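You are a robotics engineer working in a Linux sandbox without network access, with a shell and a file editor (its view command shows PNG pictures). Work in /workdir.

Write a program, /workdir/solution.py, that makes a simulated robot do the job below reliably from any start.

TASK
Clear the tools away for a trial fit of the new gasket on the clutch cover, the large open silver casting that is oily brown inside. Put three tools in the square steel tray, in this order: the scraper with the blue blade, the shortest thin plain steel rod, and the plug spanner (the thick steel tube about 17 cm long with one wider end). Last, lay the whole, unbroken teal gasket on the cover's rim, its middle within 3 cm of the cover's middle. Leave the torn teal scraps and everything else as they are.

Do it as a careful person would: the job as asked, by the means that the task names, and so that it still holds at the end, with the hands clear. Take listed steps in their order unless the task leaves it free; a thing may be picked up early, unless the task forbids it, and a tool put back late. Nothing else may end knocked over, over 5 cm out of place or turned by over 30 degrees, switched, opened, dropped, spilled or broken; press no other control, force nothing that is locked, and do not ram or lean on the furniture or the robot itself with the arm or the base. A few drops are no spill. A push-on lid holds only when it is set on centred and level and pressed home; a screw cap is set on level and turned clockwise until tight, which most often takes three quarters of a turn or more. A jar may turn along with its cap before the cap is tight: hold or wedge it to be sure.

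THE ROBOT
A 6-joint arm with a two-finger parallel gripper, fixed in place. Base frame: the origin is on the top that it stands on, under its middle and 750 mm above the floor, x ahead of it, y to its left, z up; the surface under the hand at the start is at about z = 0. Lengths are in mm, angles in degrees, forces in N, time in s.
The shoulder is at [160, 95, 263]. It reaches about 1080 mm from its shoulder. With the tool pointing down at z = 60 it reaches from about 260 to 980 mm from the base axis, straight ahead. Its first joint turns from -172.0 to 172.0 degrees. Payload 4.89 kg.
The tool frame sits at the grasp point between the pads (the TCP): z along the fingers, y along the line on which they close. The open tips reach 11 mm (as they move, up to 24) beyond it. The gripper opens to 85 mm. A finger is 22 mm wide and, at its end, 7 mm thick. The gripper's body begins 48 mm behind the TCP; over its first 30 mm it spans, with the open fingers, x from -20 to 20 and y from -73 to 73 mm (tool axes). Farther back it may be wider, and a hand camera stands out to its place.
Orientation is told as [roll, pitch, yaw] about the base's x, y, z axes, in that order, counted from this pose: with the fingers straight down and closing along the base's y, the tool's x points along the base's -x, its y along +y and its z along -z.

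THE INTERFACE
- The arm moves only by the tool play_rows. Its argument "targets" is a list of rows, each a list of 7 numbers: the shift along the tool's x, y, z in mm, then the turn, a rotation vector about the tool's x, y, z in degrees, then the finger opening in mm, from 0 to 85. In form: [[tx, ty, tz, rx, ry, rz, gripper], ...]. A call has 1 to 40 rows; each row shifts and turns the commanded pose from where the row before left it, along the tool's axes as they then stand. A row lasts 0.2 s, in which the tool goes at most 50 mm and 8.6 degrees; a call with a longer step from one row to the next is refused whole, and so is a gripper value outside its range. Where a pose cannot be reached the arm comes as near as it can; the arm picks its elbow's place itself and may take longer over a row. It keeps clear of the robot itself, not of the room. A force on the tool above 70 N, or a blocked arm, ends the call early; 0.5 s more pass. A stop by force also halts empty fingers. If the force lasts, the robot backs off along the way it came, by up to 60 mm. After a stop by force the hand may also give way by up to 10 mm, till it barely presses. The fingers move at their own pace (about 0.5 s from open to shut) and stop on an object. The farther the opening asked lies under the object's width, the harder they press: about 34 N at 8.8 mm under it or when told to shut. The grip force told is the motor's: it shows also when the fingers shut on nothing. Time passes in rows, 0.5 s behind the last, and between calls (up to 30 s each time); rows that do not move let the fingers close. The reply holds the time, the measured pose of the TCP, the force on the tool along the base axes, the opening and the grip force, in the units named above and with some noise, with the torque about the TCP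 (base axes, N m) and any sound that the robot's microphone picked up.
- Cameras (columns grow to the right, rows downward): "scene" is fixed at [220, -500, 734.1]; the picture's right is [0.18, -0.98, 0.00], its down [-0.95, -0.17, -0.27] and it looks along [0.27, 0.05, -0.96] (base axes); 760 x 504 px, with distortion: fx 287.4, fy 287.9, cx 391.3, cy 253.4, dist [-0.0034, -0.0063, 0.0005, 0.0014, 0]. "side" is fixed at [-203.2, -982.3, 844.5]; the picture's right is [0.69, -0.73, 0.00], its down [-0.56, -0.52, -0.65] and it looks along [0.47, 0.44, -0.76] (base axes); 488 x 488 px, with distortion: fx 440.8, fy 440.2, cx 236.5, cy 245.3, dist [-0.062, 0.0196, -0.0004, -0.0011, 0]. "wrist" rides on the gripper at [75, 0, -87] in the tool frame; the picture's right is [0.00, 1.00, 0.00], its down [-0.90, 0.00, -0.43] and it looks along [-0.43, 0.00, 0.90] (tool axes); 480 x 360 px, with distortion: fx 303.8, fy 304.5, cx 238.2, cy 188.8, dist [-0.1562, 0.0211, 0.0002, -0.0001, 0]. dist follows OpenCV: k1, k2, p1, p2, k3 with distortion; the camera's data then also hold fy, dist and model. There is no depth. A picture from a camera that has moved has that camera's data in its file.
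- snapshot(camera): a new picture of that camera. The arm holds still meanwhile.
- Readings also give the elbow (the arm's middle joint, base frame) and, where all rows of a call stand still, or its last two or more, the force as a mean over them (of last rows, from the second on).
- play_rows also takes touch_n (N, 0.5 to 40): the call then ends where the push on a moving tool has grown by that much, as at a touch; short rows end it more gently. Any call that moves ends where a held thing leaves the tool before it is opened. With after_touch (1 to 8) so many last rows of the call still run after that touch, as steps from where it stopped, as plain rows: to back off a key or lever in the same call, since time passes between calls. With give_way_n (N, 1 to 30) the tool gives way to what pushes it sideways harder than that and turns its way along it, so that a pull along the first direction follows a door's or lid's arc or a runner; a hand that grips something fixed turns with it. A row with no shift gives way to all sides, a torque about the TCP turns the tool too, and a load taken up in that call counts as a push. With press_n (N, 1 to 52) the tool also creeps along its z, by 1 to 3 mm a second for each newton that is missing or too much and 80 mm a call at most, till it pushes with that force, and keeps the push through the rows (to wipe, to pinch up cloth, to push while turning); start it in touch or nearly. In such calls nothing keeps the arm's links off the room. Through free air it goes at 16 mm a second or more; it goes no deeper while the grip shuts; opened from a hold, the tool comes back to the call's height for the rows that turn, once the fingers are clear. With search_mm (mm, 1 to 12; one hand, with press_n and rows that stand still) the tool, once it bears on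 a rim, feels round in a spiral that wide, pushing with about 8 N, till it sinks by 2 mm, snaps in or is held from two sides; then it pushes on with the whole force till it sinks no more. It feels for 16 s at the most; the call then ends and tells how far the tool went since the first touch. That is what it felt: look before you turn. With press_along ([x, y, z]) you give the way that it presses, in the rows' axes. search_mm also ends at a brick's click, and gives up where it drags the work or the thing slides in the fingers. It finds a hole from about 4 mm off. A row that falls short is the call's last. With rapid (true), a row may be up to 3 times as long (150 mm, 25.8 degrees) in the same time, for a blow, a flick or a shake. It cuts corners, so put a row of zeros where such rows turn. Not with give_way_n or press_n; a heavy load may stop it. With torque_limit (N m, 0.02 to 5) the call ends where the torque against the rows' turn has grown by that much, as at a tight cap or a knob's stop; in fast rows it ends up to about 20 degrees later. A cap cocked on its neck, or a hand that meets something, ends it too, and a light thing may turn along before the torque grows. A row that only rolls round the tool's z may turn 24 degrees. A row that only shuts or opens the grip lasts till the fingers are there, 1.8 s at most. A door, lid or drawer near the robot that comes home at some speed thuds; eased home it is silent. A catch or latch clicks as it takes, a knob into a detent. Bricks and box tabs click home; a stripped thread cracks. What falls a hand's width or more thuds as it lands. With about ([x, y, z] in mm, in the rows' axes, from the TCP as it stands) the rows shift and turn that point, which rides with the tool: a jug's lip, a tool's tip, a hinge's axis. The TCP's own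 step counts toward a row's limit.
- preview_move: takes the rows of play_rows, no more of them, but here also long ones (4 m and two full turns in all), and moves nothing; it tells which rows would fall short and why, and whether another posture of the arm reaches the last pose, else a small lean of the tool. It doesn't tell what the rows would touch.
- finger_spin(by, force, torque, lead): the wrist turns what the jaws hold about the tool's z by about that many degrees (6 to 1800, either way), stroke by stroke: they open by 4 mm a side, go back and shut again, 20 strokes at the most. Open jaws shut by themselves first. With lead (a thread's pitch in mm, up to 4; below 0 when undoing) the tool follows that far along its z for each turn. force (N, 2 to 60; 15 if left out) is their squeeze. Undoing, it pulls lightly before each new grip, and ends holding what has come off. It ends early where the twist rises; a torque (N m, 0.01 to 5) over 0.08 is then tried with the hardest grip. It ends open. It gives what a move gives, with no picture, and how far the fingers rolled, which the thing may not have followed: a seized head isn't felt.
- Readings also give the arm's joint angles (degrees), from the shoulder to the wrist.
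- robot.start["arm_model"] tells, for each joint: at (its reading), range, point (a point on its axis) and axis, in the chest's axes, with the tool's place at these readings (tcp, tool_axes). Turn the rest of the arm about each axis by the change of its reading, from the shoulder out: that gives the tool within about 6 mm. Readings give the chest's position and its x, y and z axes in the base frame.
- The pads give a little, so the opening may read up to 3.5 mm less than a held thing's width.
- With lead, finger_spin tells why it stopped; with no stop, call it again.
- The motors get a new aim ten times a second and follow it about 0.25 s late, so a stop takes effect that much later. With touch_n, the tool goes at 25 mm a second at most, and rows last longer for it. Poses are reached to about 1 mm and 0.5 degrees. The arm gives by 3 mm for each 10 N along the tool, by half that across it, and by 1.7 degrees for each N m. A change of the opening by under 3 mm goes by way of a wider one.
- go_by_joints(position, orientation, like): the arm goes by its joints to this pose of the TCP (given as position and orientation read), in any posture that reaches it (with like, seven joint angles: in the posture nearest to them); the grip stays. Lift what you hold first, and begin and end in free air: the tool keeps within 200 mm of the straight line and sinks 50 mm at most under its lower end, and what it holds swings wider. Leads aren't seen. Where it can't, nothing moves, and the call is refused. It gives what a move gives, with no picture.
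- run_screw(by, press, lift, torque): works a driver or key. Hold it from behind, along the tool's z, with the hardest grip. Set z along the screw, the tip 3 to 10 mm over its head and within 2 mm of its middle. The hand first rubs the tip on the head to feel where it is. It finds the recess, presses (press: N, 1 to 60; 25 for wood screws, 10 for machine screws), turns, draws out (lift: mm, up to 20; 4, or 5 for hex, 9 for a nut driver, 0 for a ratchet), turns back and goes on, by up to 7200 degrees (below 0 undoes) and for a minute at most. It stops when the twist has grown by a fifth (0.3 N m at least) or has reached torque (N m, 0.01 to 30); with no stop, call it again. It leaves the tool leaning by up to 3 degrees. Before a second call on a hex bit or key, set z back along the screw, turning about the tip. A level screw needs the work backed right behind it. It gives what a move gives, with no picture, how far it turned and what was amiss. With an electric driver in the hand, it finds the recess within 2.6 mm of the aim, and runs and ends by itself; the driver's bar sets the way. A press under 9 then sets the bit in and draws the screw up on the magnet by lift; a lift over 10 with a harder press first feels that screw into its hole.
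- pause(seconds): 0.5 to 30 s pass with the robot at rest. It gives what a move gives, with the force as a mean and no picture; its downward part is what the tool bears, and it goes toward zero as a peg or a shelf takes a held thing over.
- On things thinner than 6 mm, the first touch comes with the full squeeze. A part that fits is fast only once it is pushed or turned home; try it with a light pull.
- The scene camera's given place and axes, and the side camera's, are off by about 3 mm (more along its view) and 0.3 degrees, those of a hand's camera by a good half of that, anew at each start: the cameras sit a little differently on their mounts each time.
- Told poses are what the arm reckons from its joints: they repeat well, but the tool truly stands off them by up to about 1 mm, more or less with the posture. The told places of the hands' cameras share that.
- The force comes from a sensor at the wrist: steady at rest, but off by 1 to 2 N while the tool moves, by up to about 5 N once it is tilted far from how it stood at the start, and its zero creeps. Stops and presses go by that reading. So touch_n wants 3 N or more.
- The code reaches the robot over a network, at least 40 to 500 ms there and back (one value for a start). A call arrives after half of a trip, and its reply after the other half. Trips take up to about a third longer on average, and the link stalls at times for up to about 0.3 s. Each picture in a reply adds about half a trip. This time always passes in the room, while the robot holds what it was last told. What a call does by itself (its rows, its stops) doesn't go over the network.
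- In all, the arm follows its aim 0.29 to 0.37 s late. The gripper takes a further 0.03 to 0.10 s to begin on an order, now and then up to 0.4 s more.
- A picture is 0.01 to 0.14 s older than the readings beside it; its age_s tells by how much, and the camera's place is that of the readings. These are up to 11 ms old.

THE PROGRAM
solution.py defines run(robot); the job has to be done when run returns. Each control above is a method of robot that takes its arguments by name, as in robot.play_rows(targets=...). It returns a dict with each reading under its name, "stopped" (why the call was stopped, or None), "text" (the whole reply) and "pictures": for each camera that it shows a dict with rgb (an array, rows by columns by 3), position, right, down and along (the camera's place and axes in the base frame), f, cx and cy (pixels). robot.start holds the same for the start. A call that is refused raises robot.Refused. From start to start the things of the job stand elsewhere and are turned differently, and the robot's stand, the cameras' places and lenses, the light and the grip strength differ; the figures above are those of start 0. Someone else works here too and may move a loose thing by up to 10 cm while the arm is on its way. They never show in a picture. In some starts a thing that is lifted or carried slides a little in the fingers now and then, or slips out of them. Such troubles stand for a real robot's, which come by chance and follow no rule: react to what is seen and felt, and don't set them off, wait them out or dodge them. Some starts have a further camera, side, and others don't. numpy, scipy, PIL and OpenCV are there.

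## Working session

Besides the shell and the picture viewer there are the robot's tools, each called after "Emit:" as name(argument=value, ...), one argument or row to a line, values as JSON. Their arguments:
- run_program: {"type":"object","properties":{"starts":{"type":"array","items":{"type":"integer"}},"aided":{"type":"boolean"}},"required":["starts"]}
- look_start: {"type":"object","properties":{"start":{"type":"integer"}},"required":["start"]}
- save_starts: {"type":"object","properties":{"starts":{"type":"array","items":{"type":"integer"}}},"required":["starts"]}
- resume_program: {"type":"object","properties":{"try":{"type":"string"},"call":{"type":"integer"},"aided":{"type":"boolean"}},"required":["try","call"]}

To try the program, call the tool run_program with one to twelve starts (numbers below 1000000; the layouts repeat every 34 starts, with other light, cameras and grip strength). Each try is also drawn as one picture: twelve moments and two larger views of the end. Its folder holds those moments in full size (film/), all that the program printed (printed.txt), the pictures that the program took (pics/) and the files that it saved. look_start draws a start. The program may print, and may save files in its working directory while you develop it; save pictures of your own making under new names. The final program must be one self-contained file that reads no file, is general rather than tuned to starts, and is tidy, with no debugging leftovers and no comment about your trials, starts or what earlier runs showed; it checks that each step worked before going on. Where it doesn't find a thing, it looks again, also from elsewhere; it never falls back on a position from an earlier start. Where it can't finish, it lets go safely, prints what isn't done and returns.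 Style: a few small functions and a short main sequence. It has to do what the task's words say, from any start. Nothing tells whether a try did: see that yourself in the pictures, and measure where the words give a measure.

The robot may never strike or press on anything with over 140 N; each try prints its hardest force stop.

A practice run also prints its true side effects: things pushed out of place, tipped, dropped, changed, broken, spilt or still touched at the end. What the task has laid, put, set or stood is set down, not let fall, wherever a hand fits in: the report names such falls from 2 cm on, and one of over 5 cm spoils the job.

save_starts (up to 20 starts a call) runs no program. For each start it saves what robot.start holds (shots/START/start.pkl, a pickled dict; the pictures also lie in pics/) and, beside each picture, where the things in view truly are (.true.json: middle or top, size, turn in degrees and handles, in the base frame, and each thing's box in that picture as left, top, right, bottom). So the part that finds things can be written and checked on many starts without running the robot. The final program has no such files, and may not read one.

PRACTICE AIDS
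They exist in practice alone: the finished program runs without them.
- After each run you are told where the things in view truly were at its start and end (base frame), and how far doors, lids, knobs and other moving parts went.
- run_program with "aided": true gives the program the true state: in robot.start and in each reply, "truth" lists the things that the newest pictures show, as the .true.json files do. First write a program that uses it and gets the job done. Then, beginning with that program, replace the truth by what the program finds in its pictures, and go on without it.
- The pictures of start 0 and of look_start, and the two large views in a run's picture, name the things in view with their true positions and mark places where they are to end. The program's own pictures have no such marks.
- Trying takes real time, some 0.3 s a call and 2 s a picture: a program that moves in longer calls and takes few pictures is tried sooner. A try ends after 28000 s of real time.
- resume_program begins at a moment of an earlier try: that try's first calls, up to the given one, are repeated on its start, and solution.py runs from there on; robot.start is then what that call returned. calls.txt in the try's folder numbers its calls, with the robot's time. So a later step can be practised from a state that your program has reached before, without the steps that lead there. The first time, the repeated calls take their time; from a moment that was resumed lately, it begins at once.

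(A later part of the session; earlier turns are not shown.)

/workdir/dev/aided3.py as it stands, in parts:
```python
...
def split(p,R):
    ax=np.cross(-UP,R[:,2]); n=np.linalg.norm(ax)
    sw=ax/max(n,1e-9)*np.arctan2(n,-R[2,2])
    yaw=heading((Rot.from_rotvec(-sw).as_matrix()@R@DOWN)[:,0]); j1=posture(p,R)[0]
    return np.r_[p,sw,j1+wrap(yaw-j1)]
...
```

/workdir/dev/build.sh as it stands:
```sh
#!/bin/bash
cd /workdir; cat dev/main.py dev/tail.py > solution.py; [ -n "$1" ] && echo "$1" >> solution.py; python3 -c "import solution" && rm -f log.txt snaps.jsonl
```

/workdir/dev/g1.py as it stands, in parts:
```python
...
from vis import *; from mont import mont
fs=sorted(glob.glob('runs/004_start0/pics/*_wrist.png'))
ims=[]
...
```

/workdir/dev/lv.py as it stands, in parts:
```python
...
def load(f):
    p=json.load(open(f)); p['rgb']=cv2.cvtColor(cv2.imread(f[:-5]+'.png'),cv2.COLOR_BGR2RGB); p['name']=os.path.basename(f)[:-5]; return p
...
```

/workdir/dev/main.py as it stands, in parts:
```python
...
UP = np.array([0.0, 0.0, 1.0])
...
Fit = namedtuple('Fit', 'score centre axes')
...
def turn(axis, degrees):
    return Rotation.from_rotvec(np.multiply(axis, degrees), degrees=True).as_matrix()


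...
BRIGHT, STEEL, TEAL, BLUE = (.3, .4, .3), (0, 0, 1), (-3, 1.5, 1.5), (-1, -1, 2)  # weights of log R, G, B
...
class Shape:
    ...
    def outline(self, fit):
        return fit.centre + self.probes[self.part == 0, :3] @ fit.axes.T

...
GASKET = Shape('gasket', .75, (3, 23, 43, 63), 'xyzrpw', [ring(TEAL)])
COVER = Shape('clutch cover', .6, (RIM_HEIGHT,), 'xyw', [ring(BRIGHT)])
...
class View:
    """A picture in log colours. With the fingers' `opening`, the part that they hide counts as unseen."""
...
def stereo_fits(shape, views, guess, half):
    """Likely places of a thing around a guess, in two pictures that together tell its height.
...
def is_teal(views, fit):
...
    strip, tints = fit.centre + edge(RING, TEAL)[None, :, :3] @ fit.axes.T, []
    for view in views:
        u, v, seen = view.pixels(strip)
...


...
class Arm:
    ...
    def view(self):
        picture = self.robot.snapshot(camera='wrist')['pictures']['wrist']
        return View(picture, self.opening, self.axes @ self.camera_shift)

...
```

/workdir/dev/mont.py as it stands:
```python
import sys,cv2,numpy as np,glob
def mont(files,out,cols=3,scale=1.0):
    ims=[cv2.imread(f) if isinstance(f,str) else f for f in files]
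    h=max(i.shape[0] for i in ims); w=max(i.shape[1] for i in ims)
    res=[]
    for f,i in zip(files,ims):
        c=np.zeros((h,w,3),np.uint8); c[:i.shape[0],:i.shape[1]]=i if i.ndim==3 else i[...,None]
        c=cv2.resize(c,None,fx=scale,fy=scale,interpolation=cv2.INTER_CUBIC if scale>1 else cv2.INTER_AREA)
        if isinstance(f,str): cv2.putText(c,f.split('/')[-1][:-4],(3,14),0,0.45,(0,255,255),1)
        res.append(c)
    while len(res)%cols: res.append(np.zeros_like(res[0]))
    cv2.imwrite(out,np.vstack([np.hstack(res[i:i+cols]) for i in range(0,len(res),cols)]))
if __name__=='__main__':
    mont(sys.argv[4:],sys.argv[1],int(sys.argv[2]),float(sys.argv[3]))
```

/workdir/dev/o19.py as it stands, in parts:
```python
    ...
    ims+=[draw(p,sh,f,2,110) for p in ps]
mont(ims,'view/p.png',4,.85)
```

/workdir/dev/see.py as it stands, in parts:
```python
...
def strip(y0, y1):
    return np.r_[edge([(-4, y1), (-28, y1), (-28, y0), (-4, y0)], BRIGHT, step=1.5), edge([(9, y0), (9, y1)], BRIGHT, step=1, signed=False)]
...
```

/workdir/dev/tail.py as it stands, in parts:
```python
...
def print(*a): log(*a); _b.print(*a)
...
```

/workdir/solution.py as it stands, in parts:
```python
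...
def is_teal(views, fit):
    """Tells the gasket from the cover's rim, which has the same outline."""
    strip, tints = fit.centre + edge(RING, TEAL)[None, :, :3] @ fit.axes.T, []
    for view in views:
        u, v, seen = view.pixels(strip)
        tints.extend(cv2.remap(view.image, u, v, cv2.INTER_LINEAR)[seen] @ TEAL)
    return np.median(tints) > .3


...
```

```bash
cd /workdir; python3 - <<'E'
import pickle,glob,sys
sys.path.insert(0,'dev')
from mont import mont
R=pickle.load(open('dev/tint.pkl','rb'))
r=[r for r in R if r[0]=='laid' and r[3]<.6][0]; print(r)
d=glob.glob('runs/*'+r[1].strip('/').split('/')[-1])[0]; print(d); print(open(d+'/printed.txt').read()[-260:])
mont(sorted(glob.glob(d+'/pics/*_wrist.png'))[-2:],'view/p.png',2,.8)
s=open('dev/main.py').read()
old='''    """Tells the gasket from the cover's rim, which has the same outline."""
'''
assert old in s
s=s.replace(old,'''    """Tells the gasket from the cover's rim, which has the same outline, by its tint against the whole picture's."""
''')
old='''        tints.extend(cv2.remap(view.image, u, v, cv2.INTER_LINEAR)[seen] @ TEAL)
    return np.median(tints) > .3
'''
assert old in s
s=s.replace(old,'''        tints.extend(cv2.remap(view.image, u, v, cv2.INTER_LINEAR)[seen] @ TEAL - np.median(view.image @ TEAL))
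    return np.median(tints) > .65
''')
open('dev/main.py','w').write(s)
E
cd dev; python3 - <<'E'
from lv import *
d='/workdir/runs/023_start321/pics/%03d_wrist.json'
for name,sh,c,(a,b) in (('cover',COVER,[465.7,-213.8,62.5],(125,128)),('gasket',GASKET,[88,-528,43],(131,133)),('laid',GASKET,[465.7,-213.8,62.5],(172,174))):
    vs=[View(load(d%n),85) for n in (a,b)]; print(name,is_teal(vs,stereo_fits(sh,vs,Fit(1,np.array(c,float),turn(UP,-45)),50)[0]))
E
cd ..; cp dev/main.py solution.py; awk 'length>120' solution.py | wc -l; md5sum solution.py
```

```text
('laid', '/018_start10', np.float64(-0.005405902862548828), np.float64(0.2807823121547699))
runs/018_start10
ngers did not close on the gasket
Setback: the gasket slipped out of the fingers
Setback: the gasket does not lie true on the rim
Setback: the fingers did not close on the gasket
Setback: the gasket slipped out of the fingers
Done: lay the gasket on the cover

cover False
gasket True
laid True
0
8ec8bc61bdc3d75a5dea8b0db2eb7f19  solution.py
```

View /workdir/view/p.png

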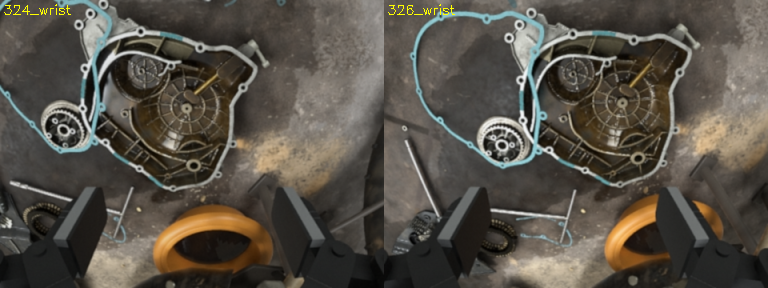

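```bash
cd /workdir; md5sum solution.py dev/main.py; ls -d runs/024* 2>/dev/null | wc -l
```

```text
8ec8bc61bdc3d75a5dea8b0db2eb7f19  solution.py
8ec8bc61bdc3d75a5dea8b0db2eb7f19  dev/main.py
0
```

Emit:
run_program(
  starts=[408,410,413,416,419,422,425,428,431,434,437,440],
)

```text
start 408: the program ran to its end; ended at 283 s after 124 calls; force stops 0; side effects: none; picture: runs/024_start408/film.png
truly, at the start (base frame, mm): blue plastic scraper middle [380.0, -229.0, 73.0], turned -45.0 degrees; steel soaking tray middle [235.0, -895.0, 20.0], turned 1.0 degrees; short steel bar middle [436.0, -164.0, 24.0], turned -49.0 degrees; long plug spanner middle [561.0, -521.0, 10.0], turned -45.0 degrees; new cover gasket middle [53.0, -493.0, 43.0], turned -45.0 degrees; clutch cover middle [418.0, -182.0, 31.0], turned -45.0 degrees; rubber mallet middle [57.0, -481.0, 29.0], turned -45.0 degrees; small nut middle [255.0, -533.0, 3.0], turned -35.0 degrees; socket extension bar middle [383.0, -603.0, 13.0], turned -45.0 degrees; used clutch spring middle [448.0, -718.0, 12.0], turned -78.0 degrees; clutch hub middle [401.0, -378.0, 16.0], turned -45.0 degrees; used clutch spring middle [472.0, -698.0, 20.0], turned -45.0 degrees; used clutch spring middle [452.0, -737.0, 12.0], turned -78.0 degrees; used clutch spring middle [456.0, -756.0, 12.0], turned -78.0 degrees; steel socket middle [502.0, -669.0, 14.0], turned -118.0 degrees
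truly, at the end (base frame, mm): blue plastic scraper middle [226.0, -896.0, 15.0], turned -43.0 degrees; steel soaking tray middle [235.0, -895.0, 20.0], turned 1.0 degrees; short steel bar middle [256.0, -869.0, 9.0], turned -72.0 degrees; long plug spanner middle [260.0, -902.0, 24.0], turned -29.0 degrees; new cover gasket middle [429.0, -177.0, 63.0], turned -45.0 degrees; clutch cover middle [418.0, -182.0, 31.0], turned -45.0 degrees; folding footrest middle [569.0, -157.0, 303.0], turned to -0.0 degrees (shut 0.0, open 80.0); rear brake pedal middle [621.0, -282.0, 264.0], turned to -0.0 degrees (shut 0.0, open 11.0); clutch release lever middle [405.0, -50.0, 31.0], turned to -0.0 degrees (shut 0.0, open 35.0); gasket scrap middle [203.0, -207.0, 1.0], turned -45.0 degrees; black breather cover middle [221.0, -64.0, 10.0], turned -45.0 degrees; clutch hub middle [401.0, -378.0, 16.0], turned -45.0 degrees; torn gasket strip middle [324.0, 29.0, 1.0], turned -45.0 degrees
truly, parts that move: folding footrest turns from 0 (shut) to 80 (open) degrees: -0 at the start, -0 to -0 on the way, -0 at the end; rear brake pedal turns from 0 (shut) to 11 (open) degrees: -0 at the start, -0 to -0 on the way, -0 at the end; clutch release lever turns from 0 (shut) to 35 (open) degrees: -0 at the start, -0 to -0 on the way, -0 at the end; yellow oil pump gear turns from 0 (shut) to 360 (open) degrees: 0 at the start, 0 to 0 on the way, 0 at the end; rear wheel turns from 0 (shut) to 360 (open) degrees: 0 at the start, 0 to 0 on the way, 0 at the end
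Done: put the scraper in the tray
Done: put the short rod in the tray
Done: put the plug spanner in the tray
Done: lay the gasket on the cover

start 410: the program ran to its end; ended at 256 s after 124 calls; force stops 0; side effects: none; picture: runs/024_start410/film.png
truly, at the start (base frame, mm): blue plastic scraper middle [416.0, -194.0, 73.0], turned -45.0 degrees; steel soaking tray middle [350.0, -983.0, 20.0], turned 10.0 degrees; short steel bar middle [471.0, -129.0, 24.0], turned -49.0 degrees; long plug spanner middle [597.0, -485.0, 10.0], turned -45.0 degrees; new cover gasket middle [88.0, -457.0, 43.0], turned -45.0 degrees; clutch cover middle [454.0, -147.0, 31.0], turned -45.0 degrees; folding footrest middle [604.0, -122.0, 303.0], turned to -0.0 degrees (shut 0.0, open 80.0); clutch release lever middle [440.0, -14.0, 31.0], turned to -0.0 degrees (shut 0.0, open 35.0); rear brake pedal middle [656.0, -246.0, 264.0], turned to -0.0 degrees (shut 0.0, open 11.0); torn gasket strip middle [359.0, 64.0, 1.0], turned -45.0 degrees; black breather cover middle [256.0, -28.0, 10.0], turned -45.0 degrees; gasket scrap middle [239.0, -171.0, 1.0], turned -45.0 degrees; rear wheel middle [589.0, 336.0, 322.0], turned to 0.0 degrees (shut 0.0, open 360.0); dried mud crumb middle [697.0, -154.0, 4.0], turned -45.0 degrees; clutch hub middle [436.0, -342.0, 16.0], turned -45.0 degrees
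truly, at the end (base frame, mm): blue plastic scraper middle [340.0, -986.0, 15.0], turned -36.0 degrees; steel soaking tray middle [350.0, -984.0, 20.0], turned 10.0 degrees; short steel bar middle [365.0, -954.0, 9.0], turned -62.0 degrees; long plug spanner middle [377.0, -983.0, 24.0], turned -15.0 degrees; new cover gasket middle [465.0, -142.0, 63.0], turned -43.0 degrees; clutch cover middle [453.0, -147.0, 31.0], turned -45.0 degrees; folding footrest middle [604.0, -122.0, 303.0], turned to -0.0 degrees (shut 0.0, open 80.0); rear brake pedal middle [656.0, -246.0, 264.0], turned to -0.0 degrees (shut 0.0, open 11.0); clutch release lever middle [440.0, -14.0, 31.0], turned to -0.0 degrees (shut 0.0, open 35.0); gasket scrap middle [239.0, -171.0, 1.0], turned -45.0 degrees; black breather cover middle [256.0, -28.0, 10.0], turned -45.0 degrees; clutch hub middle [436.0, -342.0, 16.0], turned -45.0 degrees; torn gasket strip middle [359.0, 64.0, 1.0], turned -45.0 degrees
truly, parts that move: folding footrest turns from 0 (shut) to 80 (open) degrees: -0 at the start, -0 to -0 on the way, -0 at the end; clutch release lever turns from 0 (shut) to 35 (open) degrees: -0 at the start, -0 to -0 on the way, -0 at the end; rear brake pedal turns from 0 (shut) to 11 (open) degrees: -0 at the start, -0 to -0 on the way, -0 at the end; rear wheel turns from 0 (shut) to 360 (open) degrees: 0 at the start, 0 to 0 on the way, 0 at the end; yellow oil pump gear turns from 0 (shut) to 360 (open) degrees: 0 at the start, 0 to 0 on the way, 0 at the end
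Done: put the scraper in the tray
Done: put the short rod in the tray
Done: put the plug spanner in the tray
Done: lay the gasket on the cover

start 413: the program ran to its end; ended at 272 s after 124 calls; force stops 0; side effects: none; picture: runs/024_start413/film.png
truly, at the start (base frame, mm): blue plastic scraper middle [451.0, -229.0, 73.0], turned -45.0 degrees; steel soaking tray middle [284.0, -848.0, 20.0], turned -38.0 degrees; short steel bar middle [507.0, -164.0, 24.0], turned -49.0 degrees; long plug spanner middle [632.0, -521.0, 10.0], turned -45.0 degrees; new cover gasket middle [124.0, -493.0, 43.0], turned -45.0 degrees; clutch cover middle [489.0, -182.0, 31.0], turned -45.0 degrees; small nut middle [326.0, -533.0, 3.0], turned -35.0 degrees; rubber mallet middle [127.0, -481.0, 29.0], turned -45.0 degrees; clutch hub middle [471.0, -377.0, 16.0], turned -45.0 degrees; socket extension bar middle [454.0, -603.0, 13.0], turned -45.0 degrees; gasket scrap middle [274.0, -207.0, 1.0], turned -45.0 degrees; used clutch spring middle [542.0, -698.0, 20.0], turned -45.0 degrees; rear brake pedal middle [691.0, -282.0, 264.0], turned to -0.0 degrees (shut 0.0, open 11.0); used clutch spring middle [519.0, -718.0, 12.0], turned -78.0 degrees; steel socket middle [572.0, -669.0, 14.0], turned -118.0 degrees; used clutch spring middle [523.0, -737.0, 12.0], turned -78.0 degrees
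truly, at the end (base frame, mm): blue plastic scraper middle [288.0, -840.0, 15.0], turned -83.0 degrees; steel soaking tray middle [284.0, -848.0, 20.0], turned -38.0 degrees; short steel bar middle [251.0, -850.0, 9.0], turned -110.0 degrees; long plug spanner middle [274.0, -872.0, 26.0], turned 109.0 degrees; new cover gasket middle [502.0, -175.0, 63.0], turned -44.0 degrees; clutch cover middle [489.0, -182.0, 31.0], turned -45.0 degrees; folding footrest middle [639.0, -157.0, 303.0], turned to -0.0 degrees (shut 0.0, open 80.0); rear brake pedal middle [691.0, -282.0, 264.0], turned to -0.0 degrees (shut 0.0, open 11.0); clutch release lever middle [476.0, -50.0, 31.0], turned to -0.0 degrees (shut 0.0, open 35.0); gasket scrap middle [274.0, -207.0, 1.0], turned -45.0 degrees; black breather cover middle [292.0, -63.0, 10.0], turned -45.0 degrees; clutch hub middle [471.0, -377.0, 16.0], turned -45.0 degrees; torn gasket strip middle [394.0, 29.0, 1.0], turned -45.0 degrees
truly, parts that move: rear brake pedal turns from 0 (shut) to 11 (open) degrees: -0 at the start, -0 to -0 on the way, -0 at the end; folding footrest turns from 0 (shut) to 80 (open) degrees: -0 at the start, -0 to -0 on the way, -0 at the end; clutch release lever turns from 0 (shut) to 35 (open) degrees: -0 at the start, -0 to -0 on the way, -0 at the end; rear wheel turns from 0 (shut) to 360 (open) degrees: 0 at the start, 0 to 0 on the way, 0 at the end; yellow oil pump gear turns from 0 (shut) to 360 (open) degrees: 0 at the start, 0 to 0 on the way, 0 at the end
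Done: put the scraper in the tray
Done: put the short rod in the tray
Done: put the plug spanner in the tray
Done: lay the gasket on the cover

start 416: the program ran to its end; ended at 257 s after 124 calls; force stops 0; side effects: none; picture: runs/024_start416/film.png
truly, at the start (base frame, mm): blue plastic scraper middle [451.0, -229.0, 73.0], turned -45.0 degrees; steel soaking tray middle [256.0, -817.0, 20.0], turned -106.0 degrees; short steel bar middle [507.0, -164.0, 24.0], turned -49.0 degrees; long plug spanner middle [632.0, -521.0, 10.0], turned -45.0 degrees; new cover gasket middle [124.0, -493.0, 43.0], turned -45.0 degrees; clutch cover middle [489.0, -182.0, 31.0], turned -45.0 degrees; folding footrest middle [639.0, -157.0, 303.0], turned to -0.0 degrees (shut 0.0, open 80.0); rear brake pedal middle [691.0, -282.0, 264.0], turned to -0.0 degrees (shut 0.0, open 11.0); clutch release lever middle [476.0, -50.0, 31.0], turned to -0.0 degrees (shut 0.0, open 35.0); clutch hub middle [471.0, -377.0, 16.0], turned -45.0 degrees; dried mud crumb middle [733.0, -190.0, 4.0], turned -45.0 degrees; gasket scrap middle [274.0, -207.0, 1.0], turned -45.0 degrees; yellow oil pump gear middle [891.0, -300.0, 278.0], turned to 0.0 degrees (shut 0.0, open 360.0); black breather cover middle [292.0, -63.0, 10.0], turned -45.0 degrees; torn gasket strip middle [394.0, 29.0, 1.0], turned -45.0 degrees; T-handle socket wrench middle [610.0, -478.0, 7.0], turned -45.0 degrees
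truly, at the end (base frame, mm): blue plastic scraper middle [248.0, -815.0, 15.0], turned -60.0 degrees; steel soaking tray middle [256.0, -817.0, 20.0], turned -106.0 degrees; short steel bar middle [284.0, -799.0, 9.0], turned -89.0 degrees; long plug spanner middle [280.0, -829.0, 23.0], turned -45.0 degrees; new cover gasket middle [499.0, -176.0, 63.0], turned -46.0 degrees; clutch cover middle [489.0, -182.0, 31.0], turned -45.0 degrees; folding footrest middle [639.0, -157.0, 303.0], turned to -0.0 degrees (shut 0.0, open 80.0); rear brake pedal middle [691.0, -282.0, 264.0], turned to -0.0 degrees (shut 0.0, open 11.0); clutch release lever middle [476.0, -50.0, 31.0], turned to -0.0 degrees (shut 0.0, open 35.0); gasket scrap middle [274.0, -207.0, 1.0], turned -45.0 degrees; black breather cover middle [292.0, -63.0, 10.0], turned -45.0 degrees; clutch hub middle [471.0, -377.0, 16.0], turned -45.0 degrees; torn gasket strip middle [394.0, 29.0, 1.0], turned -45.0 degrees
truly, parts that move: folding footrest turns from 0 (shut) to 80 (open) degrees: -0 at the start, -0 to -0 on the way, -0 at the end; rear brake pedal turns from 0 (shut) to 11 (open) degrees: -0 at the start, -0 to -0 on the way, -0 at the end; clutch release lever turns from 0 (shut) to 35 (open) degrees: -0 at the start, -0 to -0 on the way, -0 at the end; yellow oil pump gear turns from 0 (shut) to 360 (open) degrees: 0 at the start, 0 to 0 on the way, 0 at the end; rear wheel turns from 0 (shut) to 360 (open) degrees: 0 at the start, 0 to 0 on the way, 0 at the end
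Done: put the scraper in the tray
Done: put the short rod in the tray
Done: put the plug spanner in the tray
Done: lay the gasket on the cover

start 419: the program ran to its end; ended at 258 s after 124 calls; force stops 0; side effects: none; picture: runs/024_start419/film.png
truly, at the start (base frame, mm): blue plastic scraper middle [451.0, -229.0, 73.0], turned -45.0 degrees; steel soaking tray middle [287.0, -866.0, 20.0], turned 71.0 degrees; short steel bar middle [507.0, -164.0, 24.0], turned -49.0 degrees; long plug spanner middle [632.0, -521.0, 10.0], turned -45.0 degrees; new cover gasket middle [124.0, -493.0, 43.0], turned -45.0 degrees; clutch cover middle [489.0, -182.0, 31.0], turned -45.0 degrees; rubber mallet middle [127.0, -481.0, 29.0], turned -45.0 degrees; small nut middle [326.0, -533.0, 3.0], turned -35.0 degrees
truly, at the end (base frame, mm): blue plastic scraper middle [282.0, -865.0, 15.0], turned -62.0 degrees; steel soaking tray middle [287.0, -866.0, 20.0], turned 71.0 degrees; short steel bar middle [315.0, -847.0, 9.0], turned -91.0 degrees; long plug spanner middle [309.0, -880.0, 24.0], turned -49.0 degrees; new cover gasket middle [499.0, -176.0, 63.0], turned -44.0 degrees; clutch cover middle [489.0, -182.0, 31.0], turned -45.0 degrees; folding footrest middle [639.0, -157.0, 303.0], turned to -0.0 degrees (shut 0.0, open 80.0); rear brake pedal middle [691.0, -282.0, 264.0], turned to -0.0 degrees (shut 0.0, open 11.0); clutch release lever middle [476.0, -50.0, 31.0], turned to -0.0 degrees (shut 0.0, open 35.0); gasket scrap middle [274.0, -207.0, 1.0], turned -45.0 degrees; black breather cover middle [292.0, -63.0, 10.0], turned -45.0 degrees; clutch hub middle [471.0, -377.0, 16.0], turned -45.0 degrees; torn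 gasket strip middle [394.0, 29.0, 1.0], turned -45.0 degrees
truly, parts that move: folding footrest turns from 0 (shut) to 80 (open) degrees: -0 at the start, -0 to -0 on the way, -0 at the end; clutch release lever turns from 0 (shut) to 35 (open) degrees: -0 at the start, -0 to -0 on the way, -0 at the end; rear brake pedal turns from 0 (shut) to 11 (open) degrees: -0 at the start, -0 to -0 on the way, -0 at the end; rear wheel turns from 0 (shut) to 360 (open) degrees: 0 at the start, 0 to 0 on the way, 0 at the end
Done: put the scraper in the tray
Done: put the short rod in the tray
Done: put the plug spanner in the tray
Done: lay the gasket on the cover

start 422: the program ran to its end; ended at 286 s after 124 calls; force stops 0; side effects: none; picture: runs/024_start422/film.png
truly, at the start (base frame, mm): blue plastic scraper middle [415.0, -265.0, 73.0], turned -45.0 degrees; steel soaking tray middle [334.0, -924.0, 20.0], turned -42.0 degrees; short steel bar middle [471.0, -200.0, 24.0], turned -49.0 degrees; long plug spanner middle [597.0, -556.0, 10.0], turned -45.0 degrees; new cover gasket middle [88.0, -528.0, 43.0], turned -45.0 degrees; clutch cover middle [454.0, -218.0, 31.0], turned -45.0 degrees; rubber mallet middle [92.0, -516.0, 29.0], turned -45.0 degrees; small nut middle [290.0, -568.0, 3.0], turned -35.0 degrees; clutch hub middle [436.0, -413.0, 16.0], turned -45.0 degrees; socket extension bar middle [418.0, -639.0, 13.0], turned -45.0 degrees; gasket scrap middle [239.0, -242.0, 1.0], turned -45.0 degrees
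truly, at the end (base frame, mm): blue plastic scraper middle [339.0, -915.0, 15.0], turned -86.0 degrees; steel soaking tray middle [335.0, -924.0, 20.0], turned -42.0 degrees; short steel bar middle [300.0, -923.0, 9.0], turned -114.0 degrees; long plug spanner middle [324.0, -942.0, 26.0], turned 91.0 degrees; new cover gasket middle [465.0, -212.0, 63.0], turned -46.0 degrees; clutch cover middle [454.0, -218.0, 31.0], turned -45.0 degrees; folding footrest middle [604.0, -193.0, 303.0], turned to -0.0 degrees (shut 0.0, open 80.0); rear brake pedal middle [656.0, -317.0, 264.0], turned to -0.0 degrees (shut 0.0, open 11.0); clutch release lever middle [440.0, -85.0, 31.0], turned to -0.0 degrees (shut 0.0, open 35.0); gasket scrap middle [239.0, -242.0, 1.0], turned -45.0 degrees; black breather cover middle [256.0, -99.0, 10.0], turned -45.0 degrees; clutch hub middle [436.0, -413.0, 16.0], turned -45.0 degrees; torn gasket strip middle [359.0, -7.0, 1.0], turned -45.0 degrees
truly, parts that move: folding footrest turns from 0 (shut) to 80 (open) degrees: -0 at the start, -0 to -0 on the way, -0 at the end; clutch release lever turns from 0 (shut) to 35 (open) degrees: -0 at the start, -0 to -0 on the way, -0 at the end; rear brake pedal turns from 0 (shut) to 11 (open) degrees: -0 at the start, -0 to -0 on the way, -0 at the end; rear wheel turns from 0 (shut) to 360 (open) degrees: 0 at the start, 0 to 0 on the way, 0 at the end
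Done: put the scraper in the tray
Done: put the short rod in the tray
Done: put the plug spanner in the tray
Done: lay the gasket on the cover

start 425: the program ran to its end; ended at 253 s after 124 calls; force stops 0; side effects: none; picture: runs/024_start425/film.png
truly, at the start (base frame, mm): blue plastic scraper middle [451.0, -229.0, 73.0], turned -45.0 degrees; steel soaking tray middle [333.0, -880.0, 20.0], turned 145.0 degrees; short steel bar middle [507.0, -164.0, 24.0], turned -49.0 degrees; long plug spanner middle [632.0, -521.0, 10.0], turned -45.0 degrees; new cover gasket middle [124.0, -493.0, 43.0], turned -45.0 degrees; clutch cover middle [489.0, -182.0, 31.0], turned -45.0 degrees; small nut middle [326.0, -533.0, 3.0], turned -35.0 degrees; clutch hub middle [471.0, -377.0, 16.0], turned -45.0 degrees; socket extension bar middle [454.0, -603.0, 13.0], turned -45.0 degrees; rubber mallet middle [127.0, -481.0, 29.0], turned -45.0 degrees; rear brake pedal middle [691.0, -282.0, 264.0], turned to -0.0 degrees (shut 0.0, open 11.0); T-handle socket wrench middle [610.0, -478.0, 7.0], turned -45.0 degrees; steel socket middle [572.0, -669.0, 14.0], turned -118.0 degrees; used clutch spring middle [542.0, -698.0, 20.0], turned -45.0 degrees; folding footrest middle [639.0, -157.0, 303.0], turned to -0.0 degrees (shut 0.0, open 80.0); used clutch spring middle [519.0, -718.0, 12.0], turned -78.0 degrees
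truly, at the end (base frame, mm): blue plastic scraper middle [335.0, -874.0, 15.0], turned -81.0 degrees; steel soaking tray middle [334.0, -883.0, 20.0], turned 145.0 degrees; short steel bar middle [299.0, -887.0, 9.0], turned -107.0 degrees; long plug spanner middle [323.0, -906.0, 26.0], turned 98.0 degrees; new cover gasket middle [499.0, -176.0, 63.0], turned -44.0 degrees; clutch cover middle [489.0, -182.0, 31.0], turned -45.0 degrees; folding footrest middle [639.0, -157.0, 303.0], turned to -0.0 degrees (shut 0.0, open 80.0); rear brake pedal middle [691.0, -282.0, 264.0], turned to -0.0 degrees (shut 0.0, open 11.0); clutch release lever middle [476.0, -50.0, 31.0], turned to -0.0 degrees (shut 0.0, open 35.0); gasket scrap middle [274.0, -207.0, 1.0], turned -45.0 degrees; black breather cover middle [292.0, -63.0, 10.0], turned -45.0 degrees; clutch hub middle [471.0, -377.0, 16.0], turned -45.0 degrees; torn gasket strip middle [394.0, 29.0, 1.0], turned -45.0 degrees
truly, parts that move: rear brake pedal turns from 0 (shut) to 11 (open) degrees: -0 at the start, -0 to -0 on the way, -0 at the end; folding footrest turns from 0 (shut) to 80 (open) degrees: -0 at the start, -0 to -0 on the way, -0 at the end; clutch release lever turns from 0 (shut) to 35 (open) degrees: -0 at the start, -0 to -0 on the way, -0 at the end; rear wheel turns from 0 (shut) to 360 (open) degrees: 0 at the start, 0 to 0 on the way, 0 at the end; yellow oil pump gear turns from 0 (shut) to 360 (open) degrees: 0 at the start, 0 to 0 on the way, 0 at the end
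Done: put the scraper in the tray
Done: put the short rod in the tray
Done: put the plug spanner in the tray
Done: lay the gasket on the cover

start 428: the program ran to its end; ended at 262 s after 124 calls; force stops 0; side effects: none; picture: runs/024_start428/film.png
truly, at the start (base frame, mm): blue plastic scraper middle [451.0, -229.0, 73.0], turned -45.0 degrees; steel soaking tray middle [280.0, -844.0, 20.0], turned 85.0 degrees; short steel bar middle [507.0, -164.0, 24.0], turned -49.0 degrees; long plug spanner middle [632.0, -521.0, 10.0], turned -45.0 degrees; new cover gasket middle [124.0, -493.0, 43.0], turned -45.0 degrees; clutch cover middle [489.0, -182.0, 31.0], turned -45.0 degrees; folding footrest middle [639.0, -157.0, 303.0], turned to -0.0 degrees (shut 0.0, open 80.0); rear brake pedal middle [691.0, -282.0, 264.0], turned to -0.0 degrees (shut 0.0, open 11.0); clutch release lever middle [476.0, -50.0, 31.0], turned to -0.0 degrees (shut 0.0, open 35.0); dried mud crumb middle [733.0, -190.0, 4.0], turned -45.0 degrees; torn gasket strip middle [394.0, 29.0, 1.0], turned -45.0 degrees; black breather cover middle [292.0, -63.0, 10.0], turned -45.0 degrees; clutch hub middle [471.0, -377.0, 16.0], turned -45.0 degrees; dried mud crumb middle [709.0, -341.0, 3.0], turned 5.0 degrees; orange drain basin middle [848.0, -211.0, 43.0], turned -45.0 degrees; yellow oil pump gear middle [891.0, -300.0, 278.0], turned to 0.0 degrees (shut 0.0, open 360.0)
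truly, at the end (base frame, mm): blue plastic scraper middle [272.0, -842.0, 15.0], turned -49.0 degrees; steel soaking tray middle [280.0, -844.0, 20.0], turned 85.0 degrees; short steel bar middle [304.0, -821.0, 9.0], turned -78.0 degrees; long plug spanner middle [304.0, -852.0, 23.0], turned -35.0 degrees; new cover gasket middle [500.0, -176.0, 63.0], turned -45.0 degrees; clutch cover middle [489.0, -182.0, 31.0], turned -45.0 degrees; folding footrest middle [639.0, -157.0, 303.0], turned to -0.0 degrees (shut 0.0, open 80.0); rear brake pedal middle [691.0, -282.0, 264.0], turned to -0.0 degrees (shut 0.0, open 11.0); clutch release lever middle [476.0, -50.0, 31.0], turned to -0.0 degrees (shut 0.0, open 35.0); gasket scrap middle [274.0, -207.0, 1.0], turned -45.0 degrees; black breather cover middle [292.0, -63.0, 10.0], turned -45.0 degrees; clutch hub middle [471.0, -377.0, 16.0], turned -45.0 degrees; torn gasket strip middle [394.0, 29.0, 1.0], turned -45.0 degrees
truly, parts that move: folding footrest turns from 0 (shut) to 80 (open) degrees: -0 at the start, -0 to -0 on the way, -0 at the end; rear brake pedal turns from 0 (shut) to 11 (open) degrees: -0 at the start, -0 to -0 on the way, -0 at the end; clutch release lever turns from 0 (shut) to 35 (open) degrees: -0 at the start, -0 to -0 on the way, -0 at the end; yellow oil pump gear turns from 0 (shut) to 360 (open) degrees: 0 at the start, 0 to 0 on the way, 0 at the end; rear wheel turns from 0 (shut) to 360 (open) degrees: 0 at the start, 0 to 0 on the way, 0 at the end
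Done: put the scraper in the tray
Done: put the short rod in the tray
Done: put the plug spanner in the tray
Done: lay the gasket on the cover

start 431: the program ran to its end; ended at 260 s after 124 calls; force stops 0; side effects: none; picture: runs/024_start431/film.png
truly, at the start (base frame, mm): blue plastic scraper middle [416.0, -264.0, 73.0], turned -45.0 degrees; steel soaking tray middle [308.0, -1016.0, 20.0], turned 16.0 degrees; short steel bar middle [471.0, -200.0, 24.0], turned -49.0 degrees; long plug spanner middle [597.0, -556.0, 10.0], turned -45.0 degrees; new cover gasket middle [88.0, -528.0, 43.0], turned -45.0 degrees; clutch cover middle [454.0, -218.0, 31.0], turned -45.0 degrees; gasket scrap middle [239.0, -242.0, 1.0], turned -45.0 degrees; clutch hub middle [436.0, -413.0, 16.0], turned -45.0 degrees; folding footrest middle [604.0, -193.0, 303.0], turned to -0.0 degrees (shut 0.0, open 80.0); rear brake pedal middle [656.0, -317.0, 264.0], turned to -0.0 degrees (shut 0.0, open 11.0); black breather cover middle [256.0, -99.0, 10.0], turned -45.0 degrees; clutch release lever middle [440.0, -85.0, 31.0], turned to -0.0 degrees (shut 0.0, open 35.0); small nut middle [291.0, -568.0, 3.0], turned -35.0 degrees; rubber mallet middle [92.0, -516.0, 29.0], turned -45.0 degrees; T-handle socket wrench middle [575.0, -514.0, 7.0], turned -45.0 degrees; torn gasket strip middle [359.0, -7.0, 1.0], turned -45.0 degrees
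truly, at the end (base frame, mm): blue plastic scraper middle [310.0, -1012.0, 15.0], turned -125.0 degrees; steel soaking tray middle [307.0, -1015.0, 20.0], turned 16.0 degrees; short steel bar middle [277.0, -995.0, 9.0], turned -148.0 degrees; long plug spanner middle [283.0, -1024.0, 26.0], turned 51.0 degrees; new cover gasket middle [464.0, -213.0, 63.0], turned -45.0 degrees; clutch cover middle [454.0, -218.0, 31.0], turned -45.0 degrees; folding footrest middle [604.0, -193.0, 303.0], turned to -0.0 degrees (shut 0.0, open 80.0); rear brake pedal middle [656.0, -317.0, 264.0], turned to -0.0 degrees (shut 0.0, open 11.0); clutch release lever middle [440.0, -85.0, 31.0], turned to -0.0 degrees (shut 0.0, open 35.0); gasket scrap middle [239.0, -242.0, 1.0], turned -45.0 degrees; black breather cover middle [256.0, -99.0, 10.0], turned -45.0 degrees; clutch hub middle [436.0, -413.0, 16.0], turned -45.0 degrees; torn gasket strip middle [359.0, -7.0, 1.0], turned -45.0 degrees
truly, parts that move: folding footrest turns from 0 (shut) to 80 (open) degrees: -0 at the start, -0 to -0 on the way, -0 at the end; rear brake pedal turns from 0 (shut) to 11 (open) degrees: -0 at the start, -0 to -0 on the way, -0 at the end; clutch release lever turns from 0 (shut) to 35 (open) degrees: -0 at the start, -0 to -0 on the way, -0 at the end; rear wheel turns from 0 (shut) to 360 (open) degrees: 0 at the start, 0 to 0 on the way, 0 at the end; yellow oil pump gear turns from 0 (shut) to 360 (open) degrees: 0 at the start, 0 to 0 on the way, 0 at the end
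Done: put the scraper in the tray
Done: put the short rod in the tray
Done: put the plug spanner in the tray
Done: lay the gasket on the cover

start 434: the program ran to its end; ended at 303 s after 124 calls; force stops 0; side effects: none; picture: runs/024_start434/film.png
truly, at the start (base frame, mm): blue plastic scraper middle [451.0, -229.0, 73.0], turned -45.0 degrees; steel soaking tray middle [287.0, -895.0, 20.0], turned -51.0 degrees; short steel bar middle [506.0, -165.0, 24.0], turned -49.0 degrees; long plug spanner middle [632.0, -521.0, 10.0], turned -45.0 degrees; new cover gasket middle [123.0, -493.0, 43.0], turned -45.0 degrees; clutch cover middle [489.0, -182.0, 31.0], turned -45.0 degrees; rubber mallet middle [127.0, -481.0, 29.0], turned -45.0 degrees; gasket scrap middle [274.0, -207.0, 1.0], turned -45.0 degrees
truly, at the end (base frame, mm): blue plastic scraper middle [292.0, -888.0, 15.0], turned -97.0 degrees; steel soaking tray middle [287.0, -895.0, 20.0], turned -51.0 degrees; short steel bar middle [251.0, -890.0, 9.0], turned -123.0 degrees; long plug spanner middle [271.0, -917.0, 26.0], turned 104.0 degrees; new cover gasket middle [501.0, -178.0, 63.0], turned -46.0 degrees; clutch cover middle [489.0, -182.0, 31.0], turned -45.0 degrees; folding footrest middle [639.0, -158.0, 303.0], turned to -0.0 degrees (shut 0.0, open 80.0); rear brake pedal middle [691.0, -282.0, 264.0], turned to -0.0 degrees (shut 0.0, open 11.0); clutch release lever middle [476.0, -50.0, 31.0], turned to -0.0 degrees (shut 0.0, open 35.0); gasket scrap middle [274.0, -207.0, 1.0], turned -45.0 degrees; black breather cover middle [292.0, -64.0, 10.0], turned -45.0 degrees; clutch hub middle [471.0, -378.0, 16.0], turned -45.0 degrees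; torn gasket strip middle [394.0, 29.0, 1.0], turned -45.0 degrees
truly, parts that move: folding footrest turns from 0 (shut) to 80 (open) degrees: -0 at the start, -0 to -0 on the way, -0 at the end; clutch release lever turns from 0 (shut) to 35 (open) degrees: -0 at the start, -0 to -0 on the way, -0 at the end; rear brake pedal turns from 0 (shut) to 11 (open) degrees: -0 at the start, -0 to -0 on the way, -0 at the end
Done: put the scraper in the tray
Done: put the short rod in the tray
Done: put the plug spanner in the tray
Done: lay the gasket on the cover

start 437: the program ran to its end; ended at 259 s after 124 calls; force stops 0; side effects: none; picture: runs/024_start437/film.png
truly, at the start (base frame, mm): blue plastic scraper middle [451.0, -229.0, 73.0], turned -45.0 degrees; steel soaking tray middle [316.0, -983.0, 20.0], turned 126.0 degrees; short steel bar middle [507.0, -164.0, 24.0], turned -49.0 degrees; long plug spanner middle [632.0, -521.0, 10.0], turned -45.0 degrees; new cover gasket middle [124.0, -493.0, 43.0], turned -45.0 degrees; clutch cover middle [489.0, -182.0, 31.0], turned -45.0 degrees; rubber mallet middle [127.0, -481.0, 29.0], turned -45.0 degrees
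truly, at the end (base frame, mm): blue plastic scraper middle [321.0, -977.0, 15.0], turned -101.0 degrees; steel soaking tray middle [315.0, -982.0, 20.0], turned 126.0 degrees; short steel bar middle [281.0, -973.0, 9.0], turned -127.0 degrees; long plug spanner middle [297.0, -998.0, 26.0], turned 73.0 degrees; new cover gasket middle [501.0, -177.0, 63.0], turned -45.0 degrees; clutch cover middle [489.0, -182.0, 31.0], turned -45.0 degrees; folding footrest middle [639.0, -157.0, 303.0], turned to -0.0 degrees (shut 0.0, open 80.0); rear brake pedal middle [691.0, -282.0, 264.0], turned to -0.0 degrees (shut 0.0, open 11.0); clutch release lever middle [476.0, -50.0, 31.0], turned to -0.0 degrees (shut 0.0, open 35.0); gasket scrap middle [274.0, -207.0, 1.0], turned -45.0 degrees; black breather cover middle [292.0, -63.0, 10.0], turned -45.0 degrees; clutch hub middle [471.0, -377.0, 16.0], turned -45.0 degrees; torn gasket strip middle [394.0, 29.0, 1.0], turned -45.0 degrees
truly, parts that move: folding footrest turns from 0 (shut) to 80 (open) degrees: -0 at the start, -0 to -0 on the way, -0 at the end; clutch release lever turns from 0 (shut) to 35 (open) degrees: -0 at the start, -0 to -0 on the way, -0 at the end; rear brake pedal turns from 0 (shut) to 11 (open) degrees: -0 at the start, -0 to -0 on the way, -0 at the end; yellow oil pump gear turns from 0 (shut) to 360 (open) degrees: 0 at the start, 0 to 0 on the way, 0 at the end; rear wheel turns from 0 (shut) to 360 (open) degrees: 0 at the start, 0 to 0 on the way, 0 at the end
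Done: put the scraper in the tray
Done: put the short rod in the tray
Done: put the plug spanner in the tray
Done: lay the gasket on the cover

start 440: the program ran to its end; ended at 313 s after 144 calls; force stops 0; side effects: none; picture: runs/024_start440/film.png
truly, at the start (base frame, mm): blue plastic scraper middle [415.0, -194.0, 73.0], turned -45.0 degrees; steel soaking tray middle [190.0, -861.0, 20.0], turned -130.0 degrees; short steel bar middle [471.0, -129.0, 24.0], turned -49.0 degrees; long plug spanner middle [597.0, -486.0, 10.0], turned -45.0 degrees; new cover gasket middle [88.0, -457.0, 43.0], turned -45.0 degrees; clutch cover middle [454.0, -147.0, 31.0], turned -45.0 degrees; rear brake pedal middle [656.0, -247.0, 264.0], turned to -0.0 degrees (shut 0.0, open 11.0); folding footrest middle [604.0, -122.0, 303.0], turned to -0.0 degrees (shut 0.0, open 80.0); clutch hub middle [436.0, -342.0, 16.0], turned -45.0 degrees; small nut middle [290.0, -497.0, 3.0], turned -35.0 degrees; T-handle socket wrench middle [574.0, -443.0, 7.0], turned -45.0 degrees; gasket scrap middle [239.0, -172.0, 1.0], turned -45.0 degrees; thin gasket shred middle [636.0, -418.0, 1.0], turned -45.0 degrees; socket extension bar middle [418.0, -568.0, 13.0], turned -45.0 degrees; clutch release lever middle [440.0, -15.0, 31.0], turned to -0.0 degrees (shut 0.0, open 35.0)
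truly, at the end (base frame, mm): blue plastic scraper middle [194.0, -852.0, 15.0], turned -85.0 degrees; steel soaking tray middle [190.0, -861.0, 20.0], turned -130.0 degrees; short steel bar middle [155.0, -861.0, 9.0], turned -112.0 degrees; long plug spanner middle [175.0, -886.0, 25.0], turned 119.0 degrees; new cover gasket middle [466.0, -145.0, 63.0], turned -45.0 degrees; clutch cover middle [453.0, -147.0, 31.0], turned -45.0 degrees; folding footrest middle [604.0, -122.0, 303.0], turned to -0.0 degrees (shut 0.0, open 80.0); rear brake pedal middle [656.0, -247.0, 264.0], turned to -0.0 degrees (shut 0.0, open 11.0); clutch release lever middle [440.0, -15.0, 31.0], turned to -0.0 degrees (shut 0.0, open 35.0); gasket scrap middle [239.0, -172.0, 1.0], turned -45.0 degrees; clutch hub middle [436.0, -342.0, 16.0], turned -45.0 degrees; black breather cover middle [256.0, -28.0, 10.0], turned -45.0 degrees; torn gasket strip middle [359.0, 64.0, 1.0], turned -45.0 degrees
truly, parts that move: rear brake pedal turns from 0 (shut) to 11 (open) degrees: -0 at the start, -0 to -0 on the way, -0 at the end; folding footrest turns from 0 (shut) to 80 (open) degrees: -0 at the start, -0 to -0 on the way, -0 at the end; clutch release lever turns from 0 (shut) to 35 (open) degrees: -0 at the start, -0 to -0 on the way, -0 at the end; yellow oil pump gear turns from 0 (shut) to 360 (open) degrees: 0 at the start, 0 to 0 on the way, 0 at the end
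Done: put the scraper in the tray
Done: put the short rod in the tray
Done: put the plug spanner in the tray
Setback: the gasket hangs down
Done: lay the gasket on the cover
```

```bash
cd /workdir; md5sum solution.py runs/024_start440/solution.py; python3 - <<'E'
import sys,glob,os; sys.path.insert(0,'dev')
import cv2
from mont import mont
ims=[]
for d in sorted(glob.glob('runs/024_*')):
    P=sorted(glob.glob(d+'/pics/*_wrist.png'))
    for f in (P[37],P[-1]):
        im=cv2.imread(f); cv2.putText(im,d[-3:],(6,34),0,1.1,(0,255,255),2); ims.append(im)
for f in sorted(glob.glob('runs/024_start440/pics/*_scene.png'))[1:]:
    im=cv2.resize(cv2.imread(f)[:,44:716],(480,360)); cv2.putText(im,'440 #'+os.path.basename(f)[:3],(6,34),0,1.1,(0,255,255),2); ims.append(im)
mont(ims,'view/p.png',6,.52)
E
```

```text
8ec8bc61bdc3d75a5dea8b0db2eb7f19  solution.py
8ec8bc61bdc3d75a5dea8b0db2eb7f19  runs/024_start440/solution.py
```

View /workdir/view/p.png

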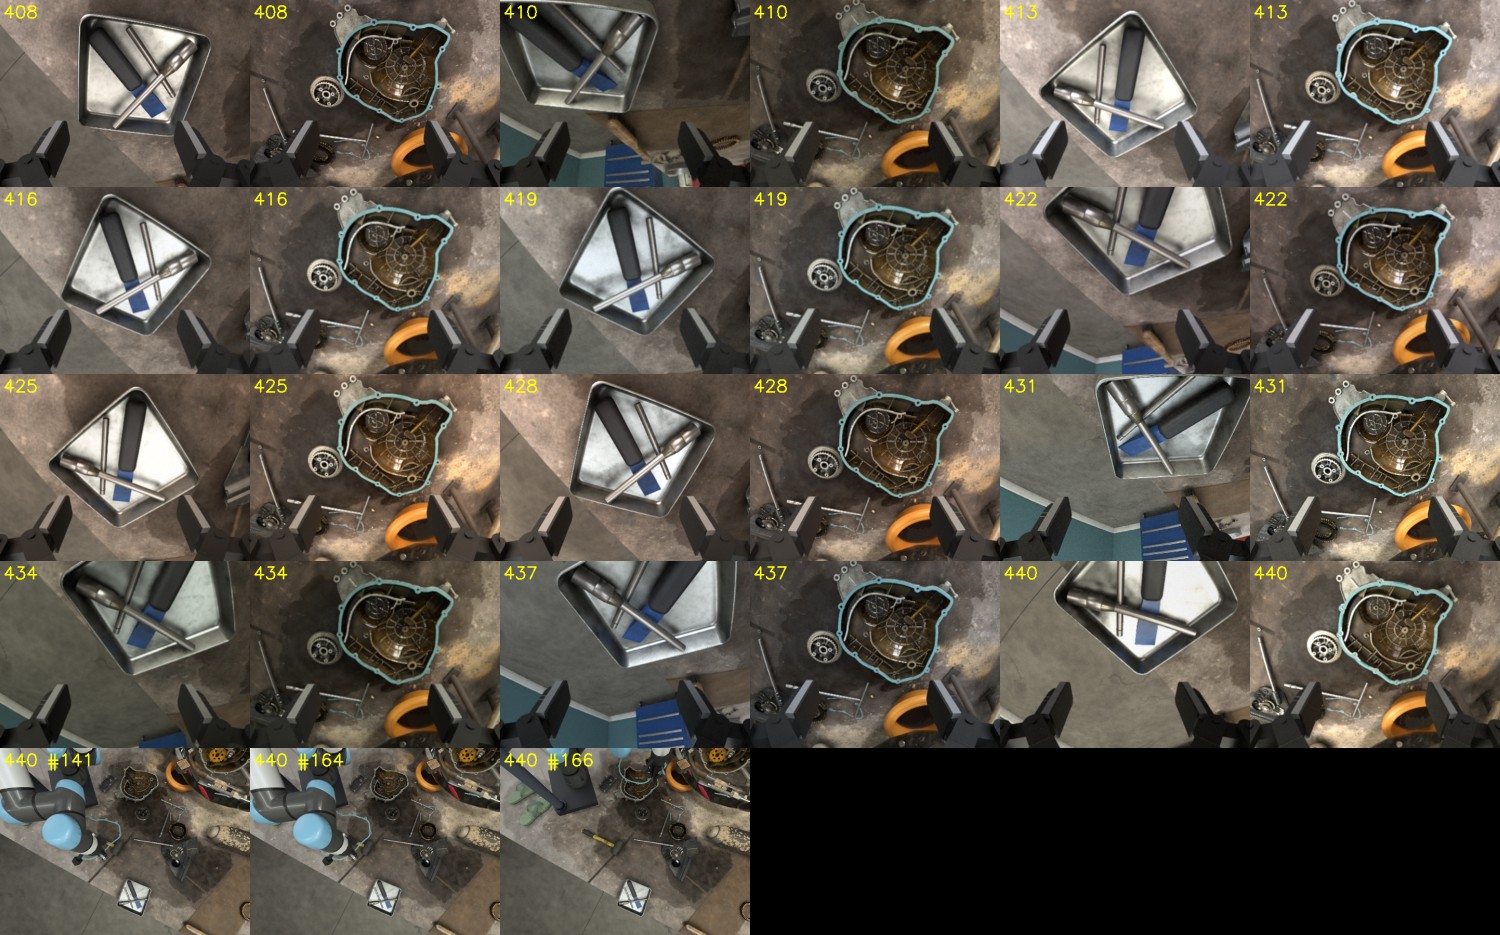

